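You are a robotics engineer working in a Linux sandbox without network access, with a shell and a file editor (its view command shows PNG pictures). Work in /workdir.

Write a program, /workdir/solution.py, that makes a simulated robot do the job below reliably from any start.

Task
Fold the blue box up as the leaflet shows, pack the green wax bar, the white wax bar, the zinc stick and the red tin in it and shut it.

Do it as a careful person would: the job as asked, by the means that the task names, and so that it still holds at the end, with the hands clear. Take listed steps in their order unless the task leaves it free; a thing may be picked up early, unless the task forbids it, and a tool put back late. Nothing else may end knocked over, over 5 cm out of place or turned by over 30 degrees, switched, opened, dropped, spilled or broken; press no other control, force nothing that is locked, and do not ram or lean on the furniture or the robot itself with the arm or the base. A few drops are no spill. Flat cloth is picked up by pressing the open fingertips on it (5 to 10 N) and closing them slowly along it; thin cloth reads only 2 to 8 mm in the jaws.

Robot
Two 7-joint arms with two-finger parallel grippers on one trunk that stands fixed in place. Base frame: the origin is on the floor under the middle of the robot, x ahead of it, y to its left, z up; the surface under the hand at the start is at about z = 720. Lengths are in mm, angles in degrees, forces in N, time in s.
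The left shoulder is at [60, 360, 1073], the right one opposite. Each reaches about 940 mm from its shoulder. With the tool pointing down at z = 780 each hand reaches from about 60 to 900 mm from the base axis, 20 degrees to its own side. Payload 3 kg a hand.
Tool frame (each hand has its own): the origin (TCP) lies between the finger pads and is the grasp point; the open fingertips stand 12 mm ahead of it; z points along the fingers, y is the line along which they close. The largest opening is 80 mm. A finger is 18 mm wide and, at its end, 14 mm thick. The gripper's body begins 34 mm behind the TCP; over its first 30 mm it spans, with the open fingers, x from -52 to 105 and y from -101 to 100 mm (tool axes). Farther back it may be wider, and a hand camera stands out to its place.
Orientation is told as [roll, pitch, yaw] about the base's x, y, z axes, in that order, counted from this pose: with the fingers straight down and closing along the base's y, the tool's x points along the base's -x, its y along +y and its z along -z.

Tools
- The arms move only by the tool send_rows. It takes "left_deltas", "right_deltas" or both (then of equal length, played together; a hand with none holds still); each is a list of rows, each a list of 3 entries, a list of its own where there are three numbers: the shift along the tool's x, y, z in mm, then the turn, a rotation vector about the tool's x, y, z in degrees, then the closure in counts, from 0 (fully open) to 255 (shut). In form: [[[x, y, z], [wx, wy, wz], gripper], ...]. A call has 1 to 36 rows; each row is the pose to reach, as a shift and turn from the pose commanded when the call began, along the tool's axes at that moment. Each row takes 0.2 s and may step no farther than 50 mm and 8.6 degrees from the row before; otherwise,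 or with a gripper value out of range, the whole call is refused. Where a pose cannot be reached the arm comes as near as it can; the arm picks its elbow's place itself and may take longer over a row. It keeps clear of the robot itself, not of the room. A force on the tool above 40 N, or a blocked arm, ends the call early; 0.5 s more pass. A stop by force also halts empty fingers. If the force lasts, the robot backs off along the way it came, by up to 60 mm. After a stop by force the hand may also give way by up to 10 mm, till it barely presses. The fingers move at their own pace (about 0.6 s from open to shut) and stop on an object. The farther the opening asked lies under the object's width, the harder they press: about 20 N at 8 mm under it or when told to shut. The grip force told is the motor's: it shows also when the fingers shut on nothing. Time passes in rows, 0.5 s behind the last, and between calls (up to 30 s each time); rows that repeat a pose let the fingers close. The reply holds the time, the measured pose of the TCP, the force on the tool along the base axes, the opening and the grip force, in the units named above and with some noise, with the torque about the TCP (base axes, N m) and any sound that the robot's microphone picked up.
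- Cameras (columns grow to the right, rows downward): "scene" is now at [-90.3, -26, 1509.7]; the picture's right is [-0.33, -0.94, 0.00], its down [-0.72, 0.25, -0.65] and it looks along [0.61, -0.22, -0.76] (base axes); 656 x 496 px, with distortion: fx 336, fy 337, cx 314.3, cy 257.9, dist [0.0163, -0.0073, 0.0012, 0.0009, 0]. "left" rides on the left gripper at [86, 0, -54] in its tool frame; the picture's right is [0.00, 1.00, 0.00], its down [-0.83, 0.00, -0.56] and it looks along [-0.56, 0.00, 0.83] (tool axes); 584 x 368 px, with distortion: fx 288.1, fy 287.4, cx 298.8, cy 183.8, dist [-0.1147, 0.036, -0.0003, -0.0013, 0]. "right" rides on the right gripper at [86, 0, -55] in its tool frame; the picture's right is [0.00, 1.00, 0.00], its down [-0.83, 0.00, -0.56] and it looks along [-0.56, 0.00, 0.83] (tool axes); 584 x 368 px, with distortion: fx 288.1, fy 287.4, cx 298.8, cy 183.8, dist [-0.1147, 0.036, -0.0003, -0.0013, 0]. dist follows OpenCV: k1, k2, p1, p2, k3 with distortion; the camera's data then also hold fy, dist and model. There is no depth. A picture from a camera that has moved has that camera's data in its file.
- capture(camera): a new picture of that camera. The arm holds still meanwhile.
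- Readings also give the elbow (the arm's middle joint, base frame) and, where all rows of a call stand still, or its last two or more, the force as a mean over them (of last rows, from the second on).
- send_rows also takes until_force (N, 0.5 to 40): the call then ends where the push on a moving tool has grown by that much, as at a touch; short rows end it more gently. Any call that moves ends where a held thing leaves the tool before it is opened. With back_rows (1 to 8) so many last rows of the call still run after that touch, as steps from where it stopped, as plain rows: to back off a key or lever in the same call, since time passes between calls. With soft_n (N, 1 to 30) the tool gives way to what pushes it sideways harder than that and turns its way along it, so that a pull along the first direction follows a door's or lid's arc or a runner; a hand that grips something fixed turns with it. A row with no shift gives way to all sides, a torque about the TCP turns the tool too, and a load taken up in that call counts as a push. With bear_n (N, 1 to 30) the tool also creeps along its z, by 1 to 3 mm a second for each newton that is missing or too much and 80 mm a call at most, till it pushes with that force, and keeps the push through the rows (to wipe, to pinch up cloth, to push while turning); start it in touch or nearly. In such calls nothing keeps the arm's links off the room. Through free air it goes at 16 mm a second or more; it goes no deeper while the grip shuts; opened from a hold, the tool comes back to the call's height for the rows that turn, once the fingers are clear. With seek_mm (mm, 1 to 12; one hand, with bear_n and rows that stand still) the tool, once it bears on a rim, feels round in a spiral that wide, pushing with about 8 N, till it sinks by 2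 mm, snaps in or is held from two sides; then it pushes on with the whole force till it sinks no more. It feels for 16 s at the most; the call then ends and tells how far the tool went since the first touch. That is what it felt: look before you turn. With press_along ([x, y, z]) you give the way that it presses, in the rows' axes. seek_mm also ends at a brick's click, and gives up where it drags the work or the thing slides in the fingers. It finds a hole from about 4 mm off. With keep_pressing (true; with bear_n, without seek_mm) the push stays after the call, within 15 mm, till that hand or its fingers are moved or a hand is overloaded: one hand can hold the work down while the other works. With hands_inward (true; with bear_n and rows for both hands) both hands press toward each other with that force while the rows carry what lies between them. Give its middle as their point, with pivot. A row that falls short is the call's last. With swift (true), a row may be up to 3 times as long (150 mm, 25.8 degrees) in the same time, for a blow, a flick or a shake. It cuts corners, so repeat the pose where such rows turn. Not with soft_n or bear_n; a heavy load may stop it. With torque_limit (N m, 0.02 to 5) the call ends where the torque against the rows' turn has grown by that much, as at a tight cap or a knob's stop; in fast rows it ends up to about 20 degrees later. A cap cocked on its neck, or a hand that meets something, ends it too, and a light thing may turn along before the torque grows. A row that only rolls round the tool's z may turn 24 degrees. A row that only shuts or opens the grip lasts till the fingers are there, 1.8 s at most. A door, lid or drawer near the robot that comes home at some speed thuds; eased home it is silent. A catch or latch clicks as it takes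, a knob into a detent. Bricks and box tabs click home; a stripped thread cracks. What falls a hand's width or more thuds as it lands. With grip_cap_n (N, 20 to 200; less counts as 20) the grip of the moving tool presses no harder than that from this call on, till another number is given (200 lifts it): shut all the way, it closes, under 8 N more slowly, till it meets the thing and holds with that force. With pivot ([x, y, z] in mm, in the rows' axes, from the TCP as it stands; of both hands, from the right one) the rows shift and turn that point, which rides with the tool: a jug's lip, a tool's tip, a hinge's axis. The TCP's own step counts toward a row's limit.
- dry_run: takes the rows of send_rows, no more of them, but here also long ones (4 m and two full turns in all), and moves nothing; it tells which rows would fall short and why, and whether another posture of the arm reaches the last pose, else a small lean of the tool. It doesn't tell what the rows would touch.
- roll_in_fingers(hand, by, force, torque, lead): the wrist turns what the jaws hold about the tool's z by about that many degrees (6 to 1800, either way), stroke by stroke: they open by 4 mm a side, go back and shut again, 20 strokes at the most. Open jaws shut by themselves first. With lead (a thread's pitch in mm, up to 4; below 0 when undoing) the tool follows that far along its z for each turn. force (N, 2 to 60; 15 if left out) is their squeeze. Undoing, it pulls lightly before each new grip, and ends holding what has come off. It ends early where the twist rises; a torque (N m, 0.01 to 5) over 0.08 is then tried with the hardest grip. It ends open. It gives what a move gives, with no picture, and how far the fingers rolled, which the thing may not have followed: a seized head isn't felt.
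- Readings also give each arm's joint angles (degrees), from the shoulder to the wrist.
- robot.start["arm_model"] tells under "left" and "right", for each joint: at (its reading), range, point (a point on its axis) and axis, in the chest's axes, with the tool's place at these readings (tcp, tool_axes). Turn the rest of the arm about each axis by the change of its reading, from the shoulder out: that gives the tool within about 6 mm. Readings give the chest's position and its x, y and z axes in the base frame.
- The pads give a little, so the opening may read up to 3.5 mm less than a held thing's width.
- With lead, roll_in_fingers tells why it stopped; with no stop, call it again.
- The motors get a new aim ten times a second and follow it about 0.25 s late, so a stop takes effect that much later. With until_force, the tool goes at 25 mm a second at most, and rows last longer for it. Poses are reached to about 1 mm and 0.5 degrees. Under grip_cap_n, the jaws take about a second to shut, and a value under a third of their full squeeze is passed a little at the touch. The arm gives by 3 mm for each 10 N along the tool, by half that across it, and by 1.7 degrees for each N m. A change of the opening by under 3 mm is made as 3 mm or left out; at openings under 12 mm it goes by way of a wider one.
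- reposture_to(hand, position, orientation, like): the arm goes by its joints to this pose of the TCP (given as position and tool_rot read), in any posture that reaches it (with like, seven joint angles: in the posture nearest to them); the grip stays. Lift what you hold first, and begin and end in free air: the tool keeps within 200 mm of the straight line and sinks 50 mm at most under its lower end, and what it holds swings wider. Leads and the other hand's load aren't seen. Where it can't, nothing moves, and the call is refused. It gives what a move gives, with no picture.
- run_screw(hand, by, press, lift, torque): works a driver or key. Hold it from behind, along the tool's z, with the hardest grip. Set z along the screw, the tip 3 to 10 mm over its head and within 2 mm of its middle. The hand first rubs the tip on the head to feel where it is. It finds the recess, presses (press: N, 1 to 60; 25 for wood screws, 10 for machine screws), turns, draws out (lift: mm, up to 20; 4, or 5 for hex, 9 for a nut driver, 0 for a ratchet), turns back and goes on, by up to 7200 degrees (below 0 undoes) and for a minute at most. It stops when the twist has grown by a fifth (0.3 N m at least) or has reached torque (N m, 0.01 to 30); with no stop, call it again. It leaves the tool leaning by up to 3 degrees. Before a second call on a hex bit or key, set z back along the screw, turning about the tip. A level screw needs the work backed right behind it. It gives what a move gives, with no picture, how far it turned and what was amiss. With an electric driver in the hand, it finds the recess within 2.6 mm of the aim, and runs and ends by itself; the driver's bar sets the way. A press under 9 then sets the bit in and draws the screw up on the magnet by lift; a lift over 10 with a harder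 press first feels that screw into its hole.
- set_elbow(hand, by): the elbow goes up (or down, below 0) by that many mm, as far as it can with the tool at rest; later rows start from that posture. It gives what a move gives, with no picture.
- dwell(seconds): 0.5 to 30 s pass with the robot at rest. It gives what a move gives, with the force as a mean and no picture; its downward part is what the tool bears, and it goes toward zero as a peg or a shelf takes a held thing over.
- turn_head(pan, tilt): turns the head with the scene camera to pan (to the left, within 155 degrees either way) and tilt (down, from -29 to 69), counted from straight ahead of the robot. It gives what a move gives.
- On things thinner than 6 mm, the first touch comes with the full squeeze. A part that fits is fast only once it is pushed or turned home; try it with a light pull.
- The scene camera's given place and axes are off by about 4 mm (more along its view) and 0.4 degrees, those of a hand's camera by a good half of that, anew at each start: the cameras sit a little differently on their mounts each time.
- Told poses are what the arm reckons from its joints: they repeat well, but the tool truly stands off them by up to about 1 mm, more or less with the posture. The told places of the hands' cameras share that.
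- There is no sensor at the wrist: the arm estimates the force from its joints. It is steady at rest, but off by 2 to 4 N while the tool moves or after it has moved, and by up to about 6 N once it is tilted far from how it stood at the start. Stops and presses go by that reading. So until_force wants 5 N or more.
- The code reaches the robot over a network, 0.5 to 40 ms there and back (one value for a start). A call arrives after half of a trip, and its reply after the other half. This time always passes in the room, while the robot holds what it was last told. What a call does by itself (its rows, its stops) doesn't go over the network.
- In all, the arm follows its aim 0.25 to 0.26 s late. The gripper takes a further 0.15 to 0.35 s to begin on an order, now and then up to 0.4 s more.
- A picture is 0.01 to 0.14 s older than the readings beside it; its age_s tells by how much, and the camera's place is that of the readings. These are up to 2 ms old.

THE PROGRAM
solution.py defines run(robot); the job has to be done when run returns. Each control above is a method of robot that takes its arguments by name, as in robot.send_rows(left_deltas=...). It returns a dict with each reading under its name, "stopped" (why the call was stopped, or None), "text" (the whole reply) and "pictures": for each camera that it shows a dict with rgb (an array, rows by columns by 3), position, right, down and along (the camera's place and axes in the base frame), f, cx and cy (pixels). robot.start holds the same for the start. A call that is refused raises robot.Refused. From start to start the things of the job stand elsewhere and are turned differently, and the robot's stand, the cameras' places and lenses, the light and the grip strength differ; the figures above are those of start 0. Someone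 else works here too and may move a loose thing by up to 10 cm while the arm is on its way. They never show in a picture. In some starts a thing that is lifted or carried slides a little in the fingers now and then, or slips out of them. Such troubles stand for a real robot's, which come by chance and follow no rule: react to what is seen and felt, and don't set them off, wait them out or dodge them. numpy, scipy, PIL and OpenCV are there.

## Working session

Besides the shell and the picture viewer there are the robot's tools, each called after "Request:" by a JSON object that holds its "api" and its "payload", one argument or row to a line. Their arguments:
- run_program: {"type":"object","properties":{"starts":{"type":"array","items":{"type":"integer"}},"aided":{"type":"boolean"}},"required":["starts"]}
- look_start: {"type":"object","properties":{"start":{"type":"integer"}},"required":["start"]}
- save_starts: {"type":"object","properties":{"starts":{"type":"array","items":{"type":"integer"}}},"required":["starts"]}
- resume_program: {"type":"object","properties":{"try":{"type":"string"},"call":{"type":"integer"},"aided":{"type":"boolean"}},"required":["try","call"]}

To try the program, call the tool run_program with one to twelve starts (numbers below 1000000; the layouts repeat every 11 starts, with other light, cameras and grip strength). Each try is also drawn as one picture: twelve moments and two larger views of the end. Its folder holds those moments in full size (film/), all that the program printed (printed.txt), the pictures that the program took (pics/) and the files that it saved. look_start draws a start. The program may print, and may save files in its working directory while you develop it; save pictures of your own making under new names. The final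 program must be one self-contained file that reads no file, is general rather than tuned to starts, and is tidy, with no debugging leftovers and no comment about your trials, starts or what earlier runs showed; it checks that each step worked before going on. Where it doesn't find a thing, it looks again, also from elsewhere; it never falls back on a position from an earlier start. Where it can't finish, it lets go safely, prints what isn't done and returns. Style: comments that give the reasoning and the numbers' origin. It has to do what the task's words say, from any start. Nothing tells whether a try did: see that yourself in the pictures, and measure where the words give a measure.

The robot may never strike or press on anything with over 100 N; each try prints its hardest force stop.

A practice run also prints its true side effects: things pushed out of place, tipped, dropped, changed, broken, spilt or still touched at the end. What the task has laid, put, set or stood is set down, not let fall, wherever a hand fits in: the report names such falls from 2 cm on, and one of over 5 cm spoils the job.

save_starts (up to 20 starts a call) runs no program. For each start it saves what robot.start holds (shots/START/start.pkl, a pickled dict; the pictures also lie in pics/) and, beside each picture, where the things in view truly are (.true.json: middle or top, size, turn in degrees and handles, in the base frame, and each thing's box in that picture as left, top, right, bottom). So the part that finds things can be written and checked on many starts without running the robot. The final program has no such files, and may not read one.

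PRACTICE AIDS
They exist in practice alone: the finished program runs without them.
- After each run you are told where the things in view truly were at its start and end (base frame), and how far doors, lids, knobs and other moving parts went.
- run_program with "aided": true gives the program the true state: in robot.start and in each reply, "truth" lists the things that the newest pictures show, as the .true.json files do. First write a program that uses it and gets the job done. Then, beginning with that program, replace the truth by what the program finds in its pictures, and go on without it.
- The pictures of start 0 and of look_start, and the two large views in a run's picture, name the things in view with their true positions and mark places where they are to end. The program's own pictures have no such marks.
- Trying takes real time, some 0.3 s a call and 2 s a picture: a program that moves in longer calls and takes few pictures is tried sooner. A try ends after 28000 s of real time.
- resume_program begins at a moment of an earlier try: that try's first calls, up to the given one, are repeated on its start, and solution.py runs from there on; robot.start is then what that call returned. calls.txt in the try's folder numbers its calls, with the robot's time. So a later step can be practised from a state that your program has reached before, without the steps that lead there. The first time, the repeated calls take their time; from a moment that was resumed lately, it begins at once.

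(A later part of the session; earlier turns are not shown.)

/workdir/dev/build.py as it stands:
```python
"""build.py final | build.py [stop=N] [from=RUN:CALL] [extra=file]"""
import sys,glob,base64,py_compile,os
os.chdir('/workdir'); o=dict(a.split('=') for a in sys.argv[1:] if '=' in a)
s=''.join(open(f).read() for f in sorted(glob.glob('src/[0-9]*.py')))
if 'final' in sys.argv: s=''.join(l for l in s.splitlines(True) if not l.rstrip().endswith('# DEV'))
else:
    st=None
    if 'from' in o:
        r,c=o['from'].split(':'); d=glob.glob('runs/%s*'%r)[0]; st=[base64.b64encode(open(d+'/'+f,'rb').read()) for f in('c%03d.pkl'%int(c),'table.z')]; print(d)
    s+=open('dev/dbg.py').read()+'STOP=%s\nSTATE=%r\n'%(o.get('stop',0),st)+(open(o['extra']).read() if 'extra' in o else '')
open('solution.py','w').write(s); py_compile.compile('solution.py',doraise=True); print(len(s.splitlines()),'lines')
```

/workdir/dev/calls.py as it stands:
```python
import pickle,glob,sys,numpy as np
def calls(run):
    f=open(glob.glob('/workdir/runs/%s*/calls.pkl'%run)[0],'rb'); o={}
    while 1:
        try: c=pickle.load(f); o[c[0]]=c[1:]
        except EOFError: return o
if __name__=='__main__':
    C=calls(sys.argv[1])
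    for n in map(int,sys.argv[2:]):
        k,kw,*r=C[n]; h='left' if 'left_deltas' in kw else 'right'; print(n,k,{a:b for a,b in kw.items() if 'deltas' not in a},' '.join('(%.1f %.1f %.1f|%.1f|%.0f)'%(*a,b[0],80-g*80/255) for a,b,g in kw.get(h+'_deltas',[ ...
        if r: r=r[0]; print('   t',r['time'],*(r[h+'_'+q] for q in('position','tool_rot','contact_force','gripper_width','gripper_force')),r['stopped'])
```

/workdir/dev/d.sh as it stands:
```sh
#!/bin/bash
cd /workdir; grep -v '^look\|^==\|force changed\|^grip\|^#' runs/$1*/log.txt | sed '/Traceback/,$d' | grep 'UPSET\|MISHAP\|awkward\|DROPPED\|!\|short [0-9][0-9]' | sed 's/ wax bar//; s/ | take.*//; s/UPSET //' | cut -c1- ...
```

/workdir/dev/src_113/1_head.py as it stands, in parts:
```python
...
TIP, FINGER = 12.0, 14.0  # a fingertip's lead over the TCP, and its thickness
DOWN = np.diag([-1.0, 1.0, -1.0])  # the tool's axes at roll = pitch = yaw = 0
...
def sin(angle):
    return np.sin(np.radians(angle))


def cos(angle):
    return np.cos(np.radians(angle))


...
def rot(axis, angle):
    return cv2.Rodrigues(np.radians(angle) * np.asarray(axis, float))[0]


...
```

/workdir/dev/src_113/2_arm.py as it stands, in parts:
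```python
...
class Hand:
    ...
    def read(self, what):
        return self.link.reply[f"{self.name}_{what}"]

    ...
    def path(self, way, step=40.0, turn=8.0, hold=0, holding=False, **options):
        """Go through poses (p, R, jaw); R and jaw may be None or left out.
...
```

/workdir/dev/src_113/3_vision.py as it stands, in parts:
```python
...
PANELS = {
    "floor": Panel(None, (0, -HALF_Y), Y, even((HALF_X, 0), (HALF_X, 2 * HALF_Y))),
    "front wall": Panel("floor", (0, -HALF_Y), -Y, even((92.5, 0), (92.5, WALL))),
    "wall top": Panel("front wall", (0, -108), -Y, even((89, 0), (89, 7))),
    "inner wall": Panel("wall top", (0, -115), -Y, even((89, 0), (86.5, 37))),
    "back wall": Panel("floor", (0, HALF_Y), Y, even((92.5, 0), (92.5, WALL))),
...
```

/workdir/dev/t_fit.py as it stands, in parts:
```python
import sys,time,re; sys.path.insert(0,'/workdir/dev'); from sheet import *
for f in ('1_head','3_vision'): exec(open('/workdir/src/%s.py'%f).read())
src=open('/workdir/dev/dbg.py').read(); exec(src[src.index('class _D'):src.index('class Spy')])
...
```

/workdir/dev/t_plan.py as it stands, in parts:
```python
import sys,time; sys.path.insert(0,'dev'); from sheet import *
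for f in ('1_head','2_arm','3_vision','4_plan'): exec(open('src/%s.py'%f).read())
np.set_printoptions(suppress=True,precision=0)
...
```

```bash
cd /workdir; python3 dev/build.py stop=2; cat dev/frc.py
```

```text
1796 lines
import sys; sys.path.insert(0,'/workdir/dev')
from calls import calls
exec(open('/workdir/src/1_head.py').read())
np.set_printoptions(precision=1,suppress=True,linewidth=200)
C=calls(sys.argv[1]); h=sys.argv[2]; c=None
for n in range(int(sys.argv[3]),int(sys.argv[4])+1):
    k,kw,r=C[n]; T={t['name'].replace('blue box ',''):t for t in r.get('truth') or []}; b=T['blue box']
    if c is None: c=np.array([*b['centre'][:2],720]); A=rot(Z,b['yaw']); print(np.round(r.get(h+'_joint angles',[])))
    if h+'_position' not in r: continue
    print(n,(r[h+'_position']-c)@A,'rot',r[h+'_tool_rot'][:2],'F',r[h+'_contact_force']@A,r[h+'_gripper_width'],r[h+'_gripper_force'],'box',((b['centre']-c)@A)[:2],'row',np.array(kw.get(h+'_deltas',[[[]]])[-1][0]))
```

Request:
{"api": "run_program", "payload": {
  "starts": [242,246],
  "aided": true
}}

```text
start 242: the program ran to its end; ended at 1798 s after 909 calls; force stops 3, the hardest at 46 N; side effects: none; picture: runs/114_start242/film.png
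truly, at the start (base frame, mm): blue box middle [682.0, -387.0, 721.0], turned 61.0 degrees; green wax bar middle [535.0, -80.0, 732.0], turned 129.0 degrees; blue box inside top [680.0, -386.0, 723.0], turned 61.0 degrees; white wax bar middle [445.0, -22.0, 732.0], turned 76.0 degrees; zinc stick middle [496.0, -570.0, 733.0], turned -40.0 degrees; red tin middle [574.0, -564.0, 731.0], turned 84.0 degrees; blue box right lid wing middle [577.0, -215.0, 721.0], turned to 0.0 degrees (shut 90.0, open 0.0); blue box lid flap middle [461.0, -267.0, 721.0], turned to 0.0 degrees (shut 90.0, open 0.0); blue box lid middle [531.0, -305.0, 721.0], turned to 0.0 degrees (shut 90.0, open 0.0); blue box right back ear middle [658.0, -248.0, 721.0], turned to 0.0 degrees (shut 90.0, open 0.0); blue box back wall middle [604.0, -345.0, 721.0], turned to -0.0 degrees (shut 90.0, open 0.0); blue box left lid wing middle [480.0, -393.0, 721.0], turned to 0.0 degrees (shut 90.0, open 0.0); blue box left back ear middle [551.0, -443.0, 721.0], turned to 0.0 degrees (shut 90.0, open 0.0); blue box right side middle [735.0, -290.0, 721.0], turned to 0.0 degrees (shut 90.0, open 0.0); leaflet middle [893.0, -3.0, 853.0], turned -72.0 degrees; blue box left side middle [629.0, -485.0, 721.0], turned to 0.0 degrees (shut 90.0, open 0.0)
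truly, at the end (base frame, mm): blue box middle [539.0, -192.0, 721.0], turned -170.0 degrees; green wax bar middle [492.0, 28.0, 732.0], turned 167.0 degrees; blue box inside top [540.0, -193.0, 723.0], turned -170.0 degrees; white wax bar middle [546.0, 127.0, 732.0], turned 79.0 degrees; zinc stick middle [465.0, 190.0, 733.0], turned 39.0 degrees; red tin middle [690.0, -8.0, 731.0], turned 136.0 degrees; blue box lid flap middle [574.0, -389.0, 838.0], turned to 57.3 degrees (shut 90.0, open 0.0); blue box left lid wing middle [650.0, -319.0, 797.0], turned to 90.3 degrees (shut 90.0, open 0.0); blue box lid middle [565.0, -340.0, 784.0], turned to -0.3 degrees (shut 90.0, open 0.0); blue box right lid wing middle [478.0, -349.0, 797.0], turned to 87.7 degrees (shut 90.0, open 0.0); blue box left back ear middle [619.0, -244.0, 741.0], turned to 91.9 degrees (shut 90.0, open 0.0); blue box left side middle [630.0, -176.0, 741.0], turned to 89.1 degrees (shut 90.0, open 0.0); blue box back wall middle [554.0, -275.0, 733.0], turned to 37.5 degrees (shut 90.0, open 0.0); blue box wall top middle [528.0, -126.0, 761.0], turned to 87.3 degrees (shut 90.0, open 0.0); blue box right back ear middle [482.0, -268.0, 741.0], turned to 90.9 degrees (shut 90.0, open 0.0); blue box inner wall middle [529.0, -130.0, 742.0], turned to 91.7 degrees (shut 90.0, open 0.0)
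truly, parts that move: blue box right lid wing turns from 90 (shut) to 0 (open) degrees: 0 at the start, 0 to 148 on the way, 87.7 at the end; blue box lid flap turns from 90 (shut) to 0 (open) degrees: 0 at the start, 0 to 98.9 on the way, 57.3 at the end; blue box lid turns from 90 (shut) to 0 (open) degrees: 0 at the start, -0.3 to 8.9 on the way, -0.3 at the end; blue box right back ear turns from 90 (shut) to 0 (open) degrees: 0 at the start, -17.3 to 154.9 on the way, 90.9 at the end; blue box back wall turns from 90 (shut) to 0 (open) degrees: -0 at the start, -0.5 to 37.5 on the way, 37.5 at the end; blue box left lid wing turns from 90 (shut) to 0 (open) degrees: 0 at the start, 0 to 152.7 on the way, 90.3 at the end; blue box left back ear turns from 90 (shut) to 0 (open) degrees: 0 at the start, -32.1 to 156.5 on the way, 91.9 at the end; blue box right side turns from 90 (shut) to 0 (open) degrees: 0 at the start, 0 to 143.7 on the way, 88.8 at the end
Getting the right lid wing folded up: stopped in row 1 (right hand): the force on the tool passed its limit at 42 N (the readings are from after the stop); the commanded pose is now the measured one
Getting the right lid wing folded up: stopped in row 1 (right hand): the force on the tool passed its limit at 46 N (the readings are from after the stop); the commanded pose is now the measured one
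Getting the lid flap folded up: stopped in row 7 (right hand): the force on the tool passed its limit at 40 N (the readings are from after the stop); the commanded pose is now the measured one
Stopped: dev stop. Not done: pack the four things; shut the lid.

start 246: the program ran to its end; ended at 1358 s after 700 calls; force stops 3, the hardest at 55 N; side effects: none; picture: runs/114_start246/film.png
truly, at the start (base frame, mm): blue box middle [501.0, -463.0, 721.0], turned -111.0 degrees; green wax bar middle [592.0, -187.0, 732.0], turned 119.0 degrees; blue box inside top [503.0, -464.0, 723.0], turned -111.0 degrees; white wax bar middle [540.0, -80.0, 732.0], turned 147.0 degrees; zinc stick middle [641.0, -709.0, 733.0], turned -55.0 degrees; red tin middle [435.0, -691.0, 731.0], turned 151.0 degrees; blue box right front ear middle [378.0, -535.0, 721.0], turned to 0.0 degrees (shut 90.0, open 0.0); blue box right side middle [461.0, -567.0, 721.0], turned to 0.0 degrees (shut 90.0, open 0.0); blue box front wall middle [418.0, -432.0, 721.0], turned to -0.0 degrees (shut 90.0, open 0.0); blue box wall top middle [397.0, -424.0, 721.0], turned to -0.0 degrees (shut 90.0, open 0.0); blue box inner wall middle [376.0, -416.0, 721.0], turned to 0.0 degrees (shut 90.0, open 0.0); blue box right back ear middle [544.0, -598.0, 721.0], turned to 0.0 degrees (shut 90.0, open 0.0); blue box back wall middle [584.0, -495.0, 721.0], turned to -0.0 degrees (shut 90.0, open 0.0); blue box left front ear middle [456.0, -328.0, 721.0], turned to 0.0 degrees (shut 90.0, open 0.0); blue box left side middle [541.0, -359.0, 721.0], turned to 0.0 degrees (shut 90.0, open 0.0); blue box right lid wing middle [628.0, -620.0, 721.0], turned to 0.0 degrees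 (shut 90.0, open 0.0)
truly, at the end (base frame, mm): blue box middle [540.0, -190.0, 721.0], turned -175.0 degrees; green wax bar middle [492.0, 109.0, 732.0], turned 172.0 degrees; blue box inside top [540.0, -192.0, 723.0], turned -175.0 degrees; white wax bar middle [600.0, 101.0, 732.0], turned 165.0 degrees; zinc stick middle [641.0, -709.0, 733.0], turned -55.0 degrees; red tin middle [403.0, 74.0, 731.0], turned -116.0 degrees; blue box left lid wing middle [637.0, -329.0, 796.0], turned to 95.3 degrees (shut 90.0, open 0.0); blue box lid flap middle [556.0, -392.0, 836.0], turned to 57.8 degrees (shut 90.0, open 0.0); blue box lid middle [552.0, -342.0, 783.0], turned to -0.1 degrees (shut 90.0, open 0.0); blue box left back ear middle [614.0, -249.0, 741.0], turned to 92.1 degrees (shut 90.0, open 0.0); blue box right lid wing middle [465.0, -342.0, 796.0], turned to 89.9 degrees (shut 90.0, open 0.0); blue box left side middle [631.0, -183.0, 741.0], turned to 89.5 degrees (shut 90.0, open 0.0); blue box wall top middle [535.0, -124.0, 761.0], turned to 87.9 degrees (shut 90.0, open 0.0); blue box back wall middle [547.0, -275.0, 733.0], turned to 36.4 degrees (shut 90.0, open 0.0); blue box right back ear middle [476.0, -260.0, 741.0], turned to 93.6 degrees (shut 90.0, open 0.0); blue box inner wall middle [535.0, -128.0, 742.0], turned to 91.1 degrees (shut 90.0, open 0.0)
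truly, parts that move: blue box right front ear turns from 90 (shut) to 0 (open) degrees: 0 at the start, -18.9 to 148 on the way, 89.5 at the end; blue box right side turns from 90 (shut) to 0 (open) degrees: 0 at the start, 0 to 144.5 on the way, 88.9 at the end; blue box front wall turns from 90 (shut) to 0 (open) degrees: -0 at the start, -0.1 to 91.4 on the way, 89.2 at the end; blue box wall top turns from 90 (shut) to 0 (open) degrees: -0 at the start, -0 to 98 on the way, 87.9 at the end; blue box inner wall turns from 90 (shut) to 0 (open) degrees: 0 at the start, 0 to 110 on the way, 91.1 at the end; blue box right back ear turns from 90 (shut) to 0 (open) degrees: 0 at the start, -19.3 to 158.8 on the way, 93.6 at the end; blue box back wall turns from 90 (shut) to 0 (open) degrees: -0 at the start, -0.4 to 36.4 on the way, 36.4 at the end; blue box left front ear turns from 90 (shut) to 0 (open) degrees: 0 at the start, -30.9 to 151.3 on the way, 89.5 at the end
Getting the right lid wing folded up: stopped in row 5 (right hand): the force on the tool passed its limit at 55 N (the readings are from after the stop); the commanded pose is now the measured one
Getting the right lid wing folded up: stopped in row 8 (right hand): the force on the tool passed its limit at 51 N (the readings are from after the stop); the commanded pose is now the measured one
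Getting the right lid wing folded up: stopped in row 5 (right hand): the force on the tool passed its limit at 46 N (the readings are from after the stop); the commanded pose is now the measured one
Stopped: dev stop. Not done: pack the four things; shut the lid.
```

```bash
cd /workdir && for s in 242 246; do echo "=== $s"; grep -v '^green\|^white\|^zinc\|^red\|^grip\|^set\|^carry\|roll \|push[0-9]\|force changed' runs/114_start$s/log.txt | sed '/Traceback/,$d' | cut -c1-140 | sed 's/ folded up//; s/the force passed its limit at//' | awk '/#####/{p=1} p' ; done | head -230
```

```text
=== 242
##### find the box and the things call 0 t0
station [[545.0, -210.0, 191.0]] bias [ 0.2 -0.9 -0.2] head error [-3.   4.5  0. ]
##### raise the sides call 8 t17
== the green wax bar out of the way t20
== the white wax bar out of the way t50
== the zinc stick out of the way t76
== the red tin out of the way t110
look 77 a0.91 BEl-4 | [682 -387 61]
== the left side t144
== the box to where both arms reach it t144
    towed 85 r 1 -64 16 F -3 5 13 w76 [552 -212 -169]
look 91 a0.87 | [550 -212 -168]
    bite 99 r -92 45 14 F 0 0 29 w73 
    lifted 0 103 r -83 45 26 F -3 0 23 w62 [540 -214 -168] Sl12
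look 111 a0.86 Sl28 FEl-6 BEl-1 | [535 -215 -168]
== the left side t219
    bite 118 r -95 46 14 F -6 -0 23 w72 [529 -216 -168] Sl15
    lifted 0 122 r -84 46 26 F -2 1 24 w62 
look 130 a0.87 Sl13 FEl-1 BEl-6 | [525 -218 -169]
== the left side t257
== the box to where both arms reach it t257
    towed 136 r 0 -59 16 F 6 -0 9 w76 [539 -212 -169]
look 142 a0.84 | 
    over -0.4 161 r -77 45 29 F -5 1 13 w0  Sl149 FEl-31 BEl-32
look 171 a0.95 Sl90 FEl-15 BEl-16 |  Sl89 FEl-14 BEl-14
look 173 a0.93 BEr-6 | 
== the right side t336
    bite 180 r 93 45 14 F 10 -0 30 w65 [543 -211 -170]
    lifted 0 184 r 82 45 26 F 9 -1 25 w61 [546 -210 -170]
look 192 a0.93 | [544 -210 -170]
== the right side t374
    bite 200 r 92 45 13 F 7 -2 31 w71 [548 -210 -170]
    lifted 1 204 r 84 45 26 F 5 1 26 w64  Sr36
look 212 a0.93 Sr14 |  Sr17
== the right side t416
    over 0.4 229 r 77 44 30 F 2 -3 9 w0  Sr144 FEr-17 BEr-17
look 239 a0.97 Sr86 FEr-4 |  Sr85 FEr-4 BEr-5
##### fold the front ears in call 239 t471
look 241 a0.98 | 
== the front ears folded in t473
    ear 253 l 70 -51 38 F -2 -1 0 w0  Sr76 FEr148
    ear 266 l -69 -50 38 F 2 -1 -1 w0  Sl79 FEl153
look 278 a0.99 FEl90 FEr86 |  Sl89 Sr85 FEl90 FEr86
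look 280 a0.98 | 
== the front wall rolled over and locked t550
    bite 289 l -1 -113 14 F 3 -6 30 w71 [552 -212 -168]
    lifted 1 293 l -1 -107 27 F -3 -8 23 w64  T18 I14
look 301 a0.98 I8 | [549 -208 -168]
== the front wall rolled over and locked t598
    bite 310 l -1 -113 14 F 2 -8 29 w71 [549 -212 -168] T5 I-1
    lifted 0 314 l -1 -106 26 F 0 -9 24 w61 [551 -217 -168]
look 322 a0.99 | [548 -216 -168]
== the front wall rolled over and locked t644
    bite 331 l -1 -113 14 F 2 -7 31 w71 [549 -219 -168]
    lifted 0 335 l -0 -106 27 F 1 -8 24 w62 [549 -223 -168]
look 343 a0.99 | [546 -221 -168]
== the front wall rolled over and locked t691
    bite 352 l -1 -113 14 F 4 -8 30 w70 [548 -225 -168] T8
   ! 355 row 8 (left): the held thing left the tool
    lifted 0 357 l -1 -104 27 F -3 -1 27 w63 [548 -228 -168] F3 T25 I14
look 365 a0.98 I19 | [544 -224 -168] F0
== the front wall rolled over and locked t739
   ! 393 row 4 (left): the held thing left the tool
   ! 404 heard: click, click
look 413 a0.99 Sr89 F87 T85 I96 | 
== the front wall rolled over and locked t817
    wall top 421 l -0 -68 54 F 1 -2 23 w80  T87 I92
look 426 a1.00 | 
##### fold the back ears in call 426 t840
look 428 a0.99 | 
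== the back ears folded in t841
    wall top 434 l -1 -68 56 F 1 -1 22 w80 
    ear 441 r -69 50 38 F 1 1 0 w0  BEl156
    ear 451 r 70 51 38 F -4 -0 -0 w0  BEr155
look 461 a0.93 BEl94 BEr93 |  BEl92 BEr91
##### fold the wings, the flap and the back wall call 461 t911
look 463 a0.96 Wr-3 | 
== the right lid wing t913
   ! 470 row 1 (right):  42 N
MISHAP stopped in row 1 (right hand): the force on the tool passed its limit  | start_fold
look 476 a0.95 | [550 -224 -166]
== the right lid wing t936
    bite 483 r 79 160 14 F 2 -0 29 w66 [555 -222 -165]
    lifted 0 487 r 72 160 23 F 10 1 27 w61 
look 495 a0.95 | 
== the right lid wing t974
    bite 502 r 79 160 14 F 6 -1 29 w72 
    lifted 0 506 r 74 160 23 F 4 1 21 w62  Wr9
look 514 a0.95 Wr3 | [553 -221 -164]
== the right lid wing t1015
    over 0.1 530 r 80 160 24 F -1 0 -1 w0 
look 540 a0.96 | 
== the right lid wing t1068
== the box to where both arms reach it t1068
    towed 546 r -91 1 43 F -1 0 -0 w2 [544 -209 -169]
look 551 a0.96 | 
    bite 559 r 80 160 14 F 8 -2 32 w64 [546 -207 -168]
    lifted 0 563 r 71 160 24 F 6 0 24 w61 [549 -207 -168]
look 571 a0.96 | 
== the right lid wing t1130
   ! 578 row 1 (right):  46 N
MISHAP stopped in row 1 (right hand): the force on the tool passed its limit  | start_fold
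look 584 a0.94 Wr7 | [553 -204 -167]
== the right lid wing t1153
    bite 591 r 80 160 14 F 10 -1 31 w70 
    lifted 0 595 r 75 160 23 F 8 -2 23 w62 [555 -202 -166] Wr15
look 603 a0.94 | 
== the right lid wing t1194
    over -1.4 620 r 76 160 23 F -1 0 7 w0  Wr148
look 630 a0.94 Wr90 | 
look 632 a0.92 Wl-4 | 
== the left lid wing t1250
    bite 640 r -81 163 14 F -3 1 26 w71  Wr88
    lifted 0 644 r -74 163 23 F -6 -0 24 w61 [555 -200 -165] Wl9
look 652 a0.92 ERR[ 2.5 -1.5 -0.5] Wl5 | [550 -200 -165]
== the left lid wing t1292
    bite 659 r -81 163 14 F -4 1 26 w62 [548 -200 -166] Wl12
    lifted 0 663 r -73 163 25 F -6 2 26 w62 [545 -200 -166]
look 671 a0.94 | [541 -201 -166]
== the left lid wing t1330
    over -1.2 689 r -78 163 22 F 2 1 7 w0  Wl153
look 699 a0.93 Wl93 |  Wl90
look 701 a0.96 fl5 | 
== the lid flap t1387
    bite 711 r -1 229 14 F 2 4 26 w70 [539 -200 -168]
    lifted 0 715 r -1 223 23 F -3 8 24 w61  fl5
look 724 a0.96 fl9 | 
== the lid flap t1437
    bite 734 r -1 228 14 F 2 4 27 w71 [537 -197 -168]
    lifted 0 738 r 0 224 23 F -1 9 25 w62 [536 -193 -168]
look 747 a0.97 fl13 | [534 -190 -168]
== the lid flap t1486
== the green wax bar out of the way t1493
== the box to where both arms reach it t1521
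    towed 772 r -92 0 44 F 2 -2 2 w2 [544 -209 -169]
look 777 a0.94 | 
    over 0.1 795 r 1 247 32 F 1 1 -2 w0 
look 805 a0.97 | 
== the lid flap t1594
    bite 812 r -0 229 14 F 1 5 27 w70  fl10
    lifted 0 816 r 0 221 23 F -2 3 24 w61 [545 -206 -169] fl18
look 824 a0.98 | [542 -206 -169]
== the lid flap t1633
    bite 831 r -1 230 14 F -1 8 25 w64 [542 -204 -169]
   ! 832 row 7 (right):  40 N
MISHAP stopped in row 7 (right hand): the force on the tool passed its limit  | start_fold
look 838 a0.96 | [541 -194 -170]
== the lid flap t1657
    bite 845 r -0 229 14 F 2 5 26 w68  fl20
    lifted 0 849 r -0 222 23 F 1 5 23 w62  fl54
look 857 a0.96 fl25 | [539 -191 -170] fl29
== the lid flap t1695
    over 0.0 875 r 0 246 33 F -1 7 3 w0  fl99
look 885 a0.98 fl57 |  fl57
look 887 a0.96 fl53 | 
== the back wall raised t1749
    wall top 893 l -0 -68 56 F 3 -2 24 w80 
    raised 900 r 88 68 141 F -1 4 -1 w3  L3 Wr90
look 909 a0.93 B37 |  B38 L-0 Wr88
##### pack the four things call 909 t1798
=== 246
##### find the box and the things call 0 t0
station [[475.0, -210.0, 176.0], [500.0, -130.0, 176.0], [540.0, -190.0, 185.0]] bias [ 1.4  0.4 -4.2] head error [-14.6   5.5   0. ]
##### raise the sides call 8 t17
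== the green wax bar out of the way t20
== the white wax bar out of the way t52
look 44 a0.93 | [501 -463 -111]
== the left side t86
== the box to where both arms reach it t86
look 55 a0.92 | [491 -392 -136]
== the box to where both arms reach it t111
look 66 a0.94 | [473 -260 -173]
== the box to where both arms reach it t134
    towed 72 r -3 -57 16 F 2 3 8 w76 [470 -213 173]
look 78 a0.94 | 
    bite 84 r -92 45 14 F -2 3 25 w72 [467 -213 173]
    lifted 0 88 r -85 46 26 F -4 1 23 w61 [456 -212 173] Sl8
look 96 a0.90 Sl34 BEl-6 | [452 -213 173]
== the left side t191
== the box to where both arms reach it t191
    towed 102 r 3 -66 16 F 6 0 12 w75 [471 -210 177]
look 108 a0.90 | 
    bite 115 r -94 46 14 F -3 0 27 w62 [466 -210 177]
    lifted 0 119 r -81 46 27 F -5 -1 28 w62 [462 -209 177]
look 127 a0.91 Sl8 | [458 -210 177]
== the left side t250
    over 0.3 145 r -76 45 30 F -1 2 17 w0  Sl149 FEl-31 BEl-32
look 155 a0.94 Sl89 FEl-15 BEl-15 |  Sl88 FEl-14 BEl-14
look 157 a0.94 Sr3 BEr-6 | 
== the right side t308
== the box to where both arms reach it t308
    towed 163 r -92 -0 44 F -1 -1 3 w2 [540 -190 -175]
look 168 a0.96 | 
    bite 175 r 92 45 14 F 7 2 30 w71 [543 -190 -175]
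    lifted 1 179 r 84 45 26 F 5 -0 27 w64  Sr36
look 187 a0.95 Sr14 |  Sr16
== the right side t369
    over -0.3 204 r 76 44 30 F 3 -2 10 w0  Sr144 FEr-19 BEr-19
look 214 a0.99 Sr86 FEr-7 |  Sr86 FEr-6 BEr-7
##### fold the front ears in call 214 t423
look 216 a0.99 | 
== the front ears folded in t425
    ear 228 l 70 -51 38 F -1 -0 -0 w0  Sr76 FEr148
    ear 241 l -70 -51 38 F 1 -0 -0 w0  Sl78 FEl151
look 253 a0.98 FEl89 FEr86 |  Sl88 Sr86 FEl89 FEr86
look 255 a0.98 | 
== the front wall rolled over and locked t501
    bite 263 l -1 -112 14 F 2 -5 27 w73 [546 -192 -174]
    lifted 1 267 l -0 -104 28 F -1 -1 24 w67  T14 I27
   ! 268 row 4 (left): the held thing left the tool
look 276 a0.96 I19 | [543 -194 -174]
== the front wall rolled over and locked t547
   ! 303 row 4 (left): the held thing left the tool
   ! 311 heard: click, click
look 319 a1.00 F86 T85 I96 | 
== the front wall rolled over and locked t615
    wall top 327 l -1 -69 54 F 2 -3 23 w80  T88 I91
look 332 a1.00 | 
##### fold the back ears in call 332 t636
look 334 a1.00 | 
== the back ears folded in t637
    wall top 340 l -0 -69 56 F 2 -2 23 w80 
    ear 347 r -69 51 38 F 0 -2 1 w0  BEl156
    ear 357 r 70 50 38 F 0 -1 1 w0  BEl92 BEr159
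look 367 a0.97 BEl95 BEr97 |  BEr94
##### fold the wings, the flap and the back wall call 367 t706
look 369 a0.98 | 
== the right lid wing t709
    bite 377 r 80 159 14 F 6 -0 31 w71 [546 -195 -174]
```

```bash
cd /workdir && cat > dev/bites.py <<'EOF'
import sys,glob,re; sys.path.insert(0,'/workdir/dev')
from calls import calls
exec(open('/workdir/src/1_head.py').read())
for r in sorted(glob.glob('runs/*')):
    n=int(r[5:8])
    if n<int(sys.argv[1]): continue
    try: L=open(r+'/log.txt').read()
    except: continue
    B=re.findall(r'bite (\d+) (\w).*\n(?:.*!.*\n)*\s+lifted (\d)',L)
    if not B: continue
    C=calls(r[5:]); o=''
    for c,h,ok in B:
        h={'l':'left','r':'right'}[h]; c=int(c); g=[C[c+k][2][h+'_gripper_force'] for k in range(4)]
        o+=' %s%s'%('+' if ok=='1' else '-','/'.join('%.0f'%v for v in g))
    print(r[5:],'%d/%d'%(sum(b[2]=='1' for b in B),len(B)),o[:170])
EOF
python3 dev/bites.py 97
```

```text
097_start5 3/11  -18/18/18/0 -16/9/1/0 +19/19/19/8 +17/18/15/7 +18/19/17/8 -17/15/9/0 -16/10/2/0 -15/8/0/0 -14/3/0/0 -18/18/16/0 -16/11/4/0
098_start5 2/5  -18/18/18/18 -18/19/17/18 +19/17/19/13 -17/18/16/12 +18/19/19/19
099_start5 0/1  -17/18/18/18
100_start4 3/11  -15/18/20/15 -16/14/8/4 +16/14/14/11 +17/15/19/16 -18/14/8/5 -16/19/17/14 -17/14/7/2 -16/20/15/14 -7/3/0/0 -14/13/14/0 +16/12/12/8Traceback (most recent call last):
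  File "/workdir/dev/bites.py", line 13, in <module>
    h={'l':'left','r':'right'}[h]; c=int(c); g=[C[c+k][2][h+'_gripper_force'] for k in range(4)]
                                                ~~~~~~~~~^^^^^^^^^^^^^^^^^^^^
KeyError: 'right_gripper_force'
```

```bash
cd /workdir && sed -i "s/g=\[C\[c+k\]\[2\]\[h+'_gripper_force'\] for k in range(4)\]/g=[C[c+k][2].get(h+'_gripper_force',-1) for k in range(4) if c+k in C]/" dev/bites.py && python3 dev/bites.py 80 | cut -c1-190
```

```text
080_start2 6/6  +19/17/19/14 +19/19/19/14 +17/18/18/11 +17/18/17/15 +17/17/13/6 +18/18/18/17
081_start0 6/6  +19/16/13/7 +15/14/10/5 +18/17/17/11 +20/20/19/12 +15/15/11/7 +20/18/15/10
085_start1 3/3  +19/16/17/12 +18/17/24/3 +20/16/18/12
086_start1 1/3  -16/20/16/0 -18/14/12/3 +18/16/17/14
087_start1 3/3  +17/15/14/8 +18/16/18/13 +16/20/16/12
090_start9 0/2  -18/18/16/0 -17/18/17/1
091_start9 5/6  +18/16/17/15 -17/16/18/0 +16/18/18/8 +17/17/16/18 +17/18/16/15 +18/18/17/10
093_start9 6/6  +17/17/16/14 +18/18/17/16 +17/17/18/17 +16/18/17/14 +17/18/18/14 +18/17/18/15
096_start3 6/9  +18/18/18/10 +19/19/18/14 +19/19/18/19 +18/18/16/9 -19/20/19/0 -18/17/0/0 -18/14/6/0 +14/3/16/6 +18/20/18/16
097_start5 3/11  -18/18/18/0 -16/9/1/0 +19/19/19/8 +17/18/15/7 +18/19/17/8 -17/15/9/0 -16/10/2/0 -15/8/0/0 -14/3/0/0 -18/18/16/0 -16/11/4/0
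098_start5 2/5  -18/18/18/18 -18/19/17/18 +19/17/19/13 -17/18/16/12 +18/19/19/19
099_start5 0/1  -17/18/18/18
100_start4 3/11  -15/18/20/15 -16/14/8/4 +16/14/14/11 +17/15/19/16 -18/14/8/5 -16/19/17/14 -17/14/7/2 -16/20/15/14 -7/3/0/0 -14/13/14/0 +16/12/12/8
101_start4 0/1  -17/20/-1/0
102_start4 3/4  -16/0/0/0 +16/8/7/0 +16/8/8/0 +15/8/7/0
103_start6 3/10  -18/16/18/0 -17/17/0/0 +16/17/17/10 -17/18/17/0 +16/16/17/9 +16/16/17/12 -18/16/16/0 -17/16/5/0 -17/16/16/0 -16/16/7/0
104_start208 3/9  -18/18/19/13 -10/2/0/0 +20/20/19/15 +18/20/18/15 -16/14/10/0 -19/14/7/0 -18/19/19/0 -13/7/0/0 +17/19/13/7
105_start199 6/6  +18/16/16/11 +17/16/22/11 +16/18/18/14 +16/17/21/12 +16/18/16/12 +18/17/17/13
105_start205 4/10  -18/18/17/0 -14/8/0/0 +17/18/17/13 +18/18/12/9 +17/18/16/12 +16/17/18/9 -17/18/0/0 -18/16/0/0 -17/17/18/0 -0/2/0/0
105_start206 2/10  -18/15/11/0 -17/18/15/2 -16/13/9/0 -19/14/8/0 +17/18/15/6 +19/20/19/10 -16/14/9/0 -15/10/4/0 -18/19/14/0 -16/12/6/0
114_start242 2/18  -19/18/18/0 -0/2/0/0 -4/0/0/0 +17/18/12/5 +17/18/10/6 -18/18/0/0 -17/19/5/0 -18/18/10/2 -7/0/0/0 -17/18/13/0 -3/0/0/0 -17/8/0/0 -18/19/0/0 -9/0/0/0 -18/13/0/0 -17/4/0/0 
114_start246 3/9  -16/17/0/0 -8/4/0/0 +17/14/12/5 +17/17/17/18 -17/17/12/0 -4/0/0/0 -18/16/18/0 -7/0/0/0 +17/15/12/5
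```

```bash
cd /workdir && cat > dev/bite2.py <<'EOF'
import sys,glob,re; sys.path.insert(0,'/workdir/dev')
from calls import calls
for f in('1_head','3_vision'): exec(open('/workdir/src/%s.py'%f).read())
r=glob.glob('runs/'+sys.argv[1]+'*')[0]; L=open(r+'/log.txt').read(); C=calls(r[5:]); name=None
for l in L.split('\n'):
    m=re.match(r'== the (.*) (folded up|rolled over)',l)
    if m: name=m.group(1).replace('front wall','inner wall')
    m=re.match(r'\s+bite (\d+) (\w)',l)
    if not m or sys.argv[2:] and m.group(1) not in sys.argv[2:]: continue
    c=int(m.group(1)); h={'l':'left','r':'right'}[m.group(2)]; P=PANELS[name]; print(name); c0=None
    for n in range(c-1,c+5):
        k,kw,rp=C[n]; T={t['name'].replace('blue box ',''):t for t in rp.get('truth') or []}
        if h+'_position' not in rp: continue
        b=T['blue box']; A=rot(Z,b['yaw']); out=A@P.out; ce=np.array([*b['centre'][:2],720]); c0=ce if c0 is None else c0
        R=Rotation.from_euler('xyz',rp[h+'_tool_rot'],degrees=True).as_matrix()@DOWN; p=np.array(rp[h+'_position']); w=rp[h+'_gripper_width']
        y=R[:,1]*np.sign(R[:,1]@out); pad=p+TIP*R[:,2]+w/2*y; inner=p+TIP*R[:,2]-(w/2+FINGER)*y; hinge=ce+A@P.hinge; a=T[name]['now'] if name in T else 0
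        F=np.array(rp[h+'_contact_force'])
        print('  %d pad %.1f z%.1f edge %.1f z%.1f (%.0f) inner %.1f z%.1f tilt %.1f w%.1f g%.0f F out%.0f z%.0f box %.0f'%(n,(pad-hinge)@out,pad[2]-720,P.width*cos(a),1.5+P.width*sin(a),a,(inner-hinge)@out,inner[2]-720,np.degrees(np.arcsin(y[2])),w,rp[h+'_gripper_force'],F@out,F[2],(ce-c0)@out))
EOF
python3 dev/bite2.py 114_start242 99 180 200 310 502 640 711 845; python3 dev/bite2.py 105_start199 | head -22
```

```text
left side
  98 pad 39.6 z0.7 edge 39.0 z1.5 (0) inner -49.9 z3.1 tilt -1.5 w75.5 g1 F out1 z27 box 0
  99 pad 38.7 z0.8 edge 39.0 z1.6 (0) inner -48.6 z3.1 tilt -1.5 w73.3 g19 F out1 z29 box 0
  100 pad 37.5 z9.8 edge 38.0 z10.4 (13) inner -48.6 z1.8 tilt 5.3 w72.5 g18 F out4 z27 box 0
  101 pad 34.4 z18.6 edge 34.7 z19.2 (27) inner -48.4 z1.0 tilt 12.0 w70.7 g18 F out3 z26 box 0
  102 pad 36.1 z24.4 edge 38.1 z9.9 (12) inner -35.9 z0.6 tilt 18.3 w61.8 g0 F out4 z24 box -9
  103 pad 36.1 z24.4 edge 38.1 z9.9 (12) inner -35.9 z0.6 tilt 18.3 w61.8 g0 F out4 z24 box -9
right side
  179 pad 38.5 z0.7 edge 39.0 z1.5 (0) inner -50.2 z3.3 tilt -1.7 w74.7 g0 F out1 z29 box 0
  180 pad 38.0 z0.8 edge 39.0 z1.5 (-0) inner -40.7 z3.3 tilt -1.8 w64.8 g4 F out7 z31 box -2
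  181 pad 35.1 z8.6 edge 39.0 z1.5 (0) inner -40.7 z1.7 tilt 5.2 w62.2 g0 F out6 z28 box -4
  182 pad 33.4 z16.9 edge 39.0 z1.5 (0) inner -41.1 z0.8 tilt 12.2 w62.2 g0 F out3 z26 box -4
  183 pad 31.3 z24.6 edge 39.0 z1.5 (0) inner -39.7 z0.4 tilt 18.8 w61.0 g0 F out7 z26 box -5
  184 pad 31.1 z24.6 edge 39.0 z1.5 (0) inner -40.3 z0.4 tilt 18.7 w61.4 g0 F out6 z26 box -5
right side
  199 pad 38.7 z0.5 edge 39.0 z1.5 (0) inner -50.0 z2.9 tilt -1.6 w74.7 g0 F out1 z31 box 0
  200 pad 38.0 z0.3 edge 39.0 z1.5 (-0) inner -46.6 z3.0 tilt -1.8 w70.7 g17 F out6 z32 box 0
  201 pad 36.9 z8.7 edge 38.1 z9.6 (12) inner -46.7 z2.0 tilt 4.6 w69.9 g18 F out8 z30 box -0
  202 pad 35.3 z16.6 edge 35.7 z17.3 (24) inner -43.8 z1.1 tilt 11.1 w66.6 g12 F out4 z25 box -1
  203 pad 30.8 z24.0 edge 31.4 z24.7 (36) inner -44.0 z0.5 tilt 17.5 w64.4 g5 F out5 z27 box -1
  204 pad 30.4 z24.0 edge 31.4 z24.7 (36) inner -44.4 z0.5 tilt 17.5 w64.4 g6 F out4 z27 box -1
inner wall
  309 pad 36.0 z0.8 edge 37.0 z1.1 (-1) inner -52.6 z3.2 tilt -1.6 w74.7 g0 F out1 z28 box 0
  310 pad 35.6 z0.9 edge 37.0 z1.0 (-1) inner -49.7 z3.3 tilt -1.6 w71.4 g18 F out9 z30 box 0
  311 pad 34.9 z9.4 edge 36.9 z4.8 (5) inner -49.5 z2.3 tilt 4.8 w70.7 g18 F out8 z28 box -0
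  312 pad 34.7 z16.8 edge 37.0 z1.7 (0) inner -39.0 z0.8 tilt 12.2 w61.4 g0 F out8 z26 box -5
  313 pad 31.8 z24.6 edge 37.0 z1.7 (0) inner -39.3 z0.6 tilt 18.6 w61.0 g0 F out9 z25 box -5
  314 pad 31.7 z24.5 edge 37.0 z1.7 (0) inner -39.4 z0.7 tilt 18.5 w61.0 g0 F out9 z25 box -5
right lid wing
  501 pad 30.9 z0.7 edge 31.0 z1.6 (0) inner -57.7 z3.3 tilt -1.7 w74.7 g0 F out1 z29 box 0
  502 pad 30.6 z0.7 edge 31.0 z1.6 (0) inner -55.2 z3.3 tilt -1.7 w71.8 g17 F out5 z30 box 0
  503 pad 30.0 z6.7 edge 30.4 z7.6 (11) inner -55.3 z2.4 tilt 2.9 w71.4 g18 F out7 z26 box 0
  504 pad 27.7 z13.7 edge 28.1 z14.5 (25) inner -52.4 z1.3 tilt 8.8 w67.0 g13 F out10 z31 box 0
  505 pad 22.4 z18.4 edge 30.7 z6.1 (9) inner -51.8 z0.8 tilt 13.3 w62.2 g0 F out3 z22 box 0
  506 pad 22.4 z18.4 edge 30.7 z6.1 (9) inner -51.8 z0.8 tilt 13.3 w62.2 g0 F out2 z22 box 0
left lid wing
  639 pad 30.6 z0.6 edge 31.0 z1.6 (0) inner -58.1 z2.9 tilt -1.5 w74.7 g0 F out-0 z27 box 0
  640 pad 29.7 z1.1 edge 31.0 z1.9 (1) inner -55.3 z3.2 tilt -1.4 w71.0 g18 F out4 z26 box 0
  641 pad 28.9 z8.2 edge 30.1 z9.1 (14) inner -55.6 z2.0 tilt 4.2 w70.7 g19 F out3 z27 box 0
  642 pad 27.6 z14.4 edge 30.6 z6.3 (9) inner -47.0 z1.1 tilt 10.1 w61.8 g0 F out4 z25 box -2
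  643 pad 25.5 z19.8 edge 30.6 z6.3 (9) inner -47.0 z0.4 tilt 15.0 w61.0 g0 F out7 z23 box -2
  644 pad 25.4 z19.7 edge 30.6 z6.3 (9) inner -47.1 z0.5 tilt 14.9 w61.0 g0 F out7 z23 box -2
lid flap
  710 pad 30.0 z0.7 edge 30.0 z1.6 (0) inner -59.0 z3.1 tilt -1.6 w75.1 g1 F out-0 z25 box 0
  711 pad 29.5 z0.6 edge 30.0 z1.6 (0) inner -54.4 z3.0 tilt -1.6 w69.9 g18 F out4 z25 box 0
  712 pad 28.8 z8.0 edge 29.2 z8.4 (13) inner -52.3 z2.0 tilt 4.2 w67.3 g13 F out10 z25 box 0
  713 pad 23.3 z13.3 edge 29.9 z4.3 (5) inner -52.2 z1.0 tilt 9.2 w62.5 g0 F out3 z25 box 0
  714 pad 21.2 z18.6 edge 29.9 z4.3 (5) inner -52.0 z0.8 tilt 13.7 w61.4 g0 F out8 z23 box 0
  715 pad 21.1 z18.6 edge 29.9 z4.3 (5) inner -52.2 z0.8 tilt 13.7 w61.4 g0 F out8 z23 box 0
lid flap
  844 pad 30.0 z0.8 edge 28.3 z11.4 (19) inner -58.7 z3.1 tilt -1.5 w74.7 g1 F out1 z25 box 0
  845 pad 27.9 z1.1 edge 28.1 z11.9 (20) inner -54.6 z3.0 tilt -1.3 w68.5 g16 F out6 z26 box 1
  846 pad 25.2 z8.6 edge 24.3 z19.0 (36) inner -54.7 z2.0 tilt 4.7 w66.2 g8 F out9 z25 box 1
  847 pad 22.0 z13.4 edge 20.3 z23.6 (47) inner -54.6 z1.3 tilt 9.0 w63.6 g1 F out5 z23 box 1
  848 pad 19.8 z18.7 edge 17.8 z25.6 (54) inner -54.5 z0.6 tilt 13.7 w62.5 g0 F out5 z22 box 1
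  849 pad 19.8 z18.7 edge 17.8 z25.6 (54) inner -54.5 z0.6 tilt 13.7 w62.5 g0 F out5 z23 box 1
left side
  79 pad 39.8 z0.4 edge 39.0 z1.5 (0) inner -50.0 z3.0 tilt -1.6 w75.8 g2 F out-3 z28 box 0
  80 pad 37.7 z0.5 edge 39.0 z1.5 (0) inner -50.3 z2.9 tilt -1.6 w74.0 g18 F out-3 z29 box 1
  81 pad 36.6 z9.6 edge 38.0 z10.4 (13) inner -50.4 z2.0 tilt 5.0 w73.3 g16 F out-2 z26 box 1
  82 pad 33.3 z18.5 edge 34.6 z19.5 (28) inner -50.2 z0.9 tilt 11.9 w71.4 g16 F out1 z26 box 1
  83 pad 28.0 z26.4 edge 29.0 z27.6 (42) inner -50.0 z0.8 tilt 18.2 w68.1 g11 F out2 z27 box 1
  84 pad 29.0 z26.4 edge 29.0 z27.6 (42) inner -49.0 z0.8 tilt 18.2 w68.1 g11 F out2 z27 box 0
right side
  140 pad 38.9 z-0.9 edge 39.0 z1.5 (0) inner -49.7 z3.6 tilt -2.9 w74.7 g0 F out3 z28 box 0
  141 pad 38.5 z-0.5 edge 39.0 z1.5 (0) inner -49.5 z3.5 tilt -2.6 w74.0 g17 F out2 z29 box 0
  142 pad 37.8 z7.9 edge 38.1 z10.0 (13) inner -49.6 z2.2 tilt 3.7 w73.6 g16 F out2 z30 box 0
  143 pad 35.0 z17.1 edge 34.8 z19.1 (27) inner -49.3 z1.3 tilt 10.6 w71.8 g22 F out3 z30 box 0
  144 pad 30.4 z24.7 edge 29.8 z26.6 (40) inner -48.6 z1.0 tilt 16.7 w68.5 g11 F out3 z30 box 0
  145 pad 30.3 z24.8 edge 29.8 z26.6 (40) inner -48.7 z1.1 tilt 16.7 w68.5 g10 F out3 z30 box 0
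inner wall
  249 pad 37.9 z0.5 edge 37.0 z1.5 (0) inner -50.8 z2.8 tilt -1.5 w74.7 g0 F out-0 z26 box 0
  250 pad 37.4 z0.5 edge 37.0 z1.6 (0) inner -50.1 z2.8 tilt -1.5 w73.6 g16 F out3 z28 box 0
  251 pad 36.6 z8.8 edge 36.8 z5.0 (6) inner -50.4 z2.0 tilt 4.5 w73.3 g18 F out6 z29 box 0
  252 pad 33.6 z18.4 edge 36.0 z10.2 (14) inner -48.2 z1.0 tilt 12.0 w69.6 g18 F out4 z23 box 0
  253 pad 29.0 z26.3 edge 33.6 z17.1 (25) inner -48.0 z1.1 tilt 18.1 w67.0 g14 F out1 z26 box 0
  254 pad 29.0 z26.3 edge 33.5 z17.1 (25) inner -48.0 z1.1 tilt 18.1 w67.0 g14 F out1 z26 box 0
right lid wing
```

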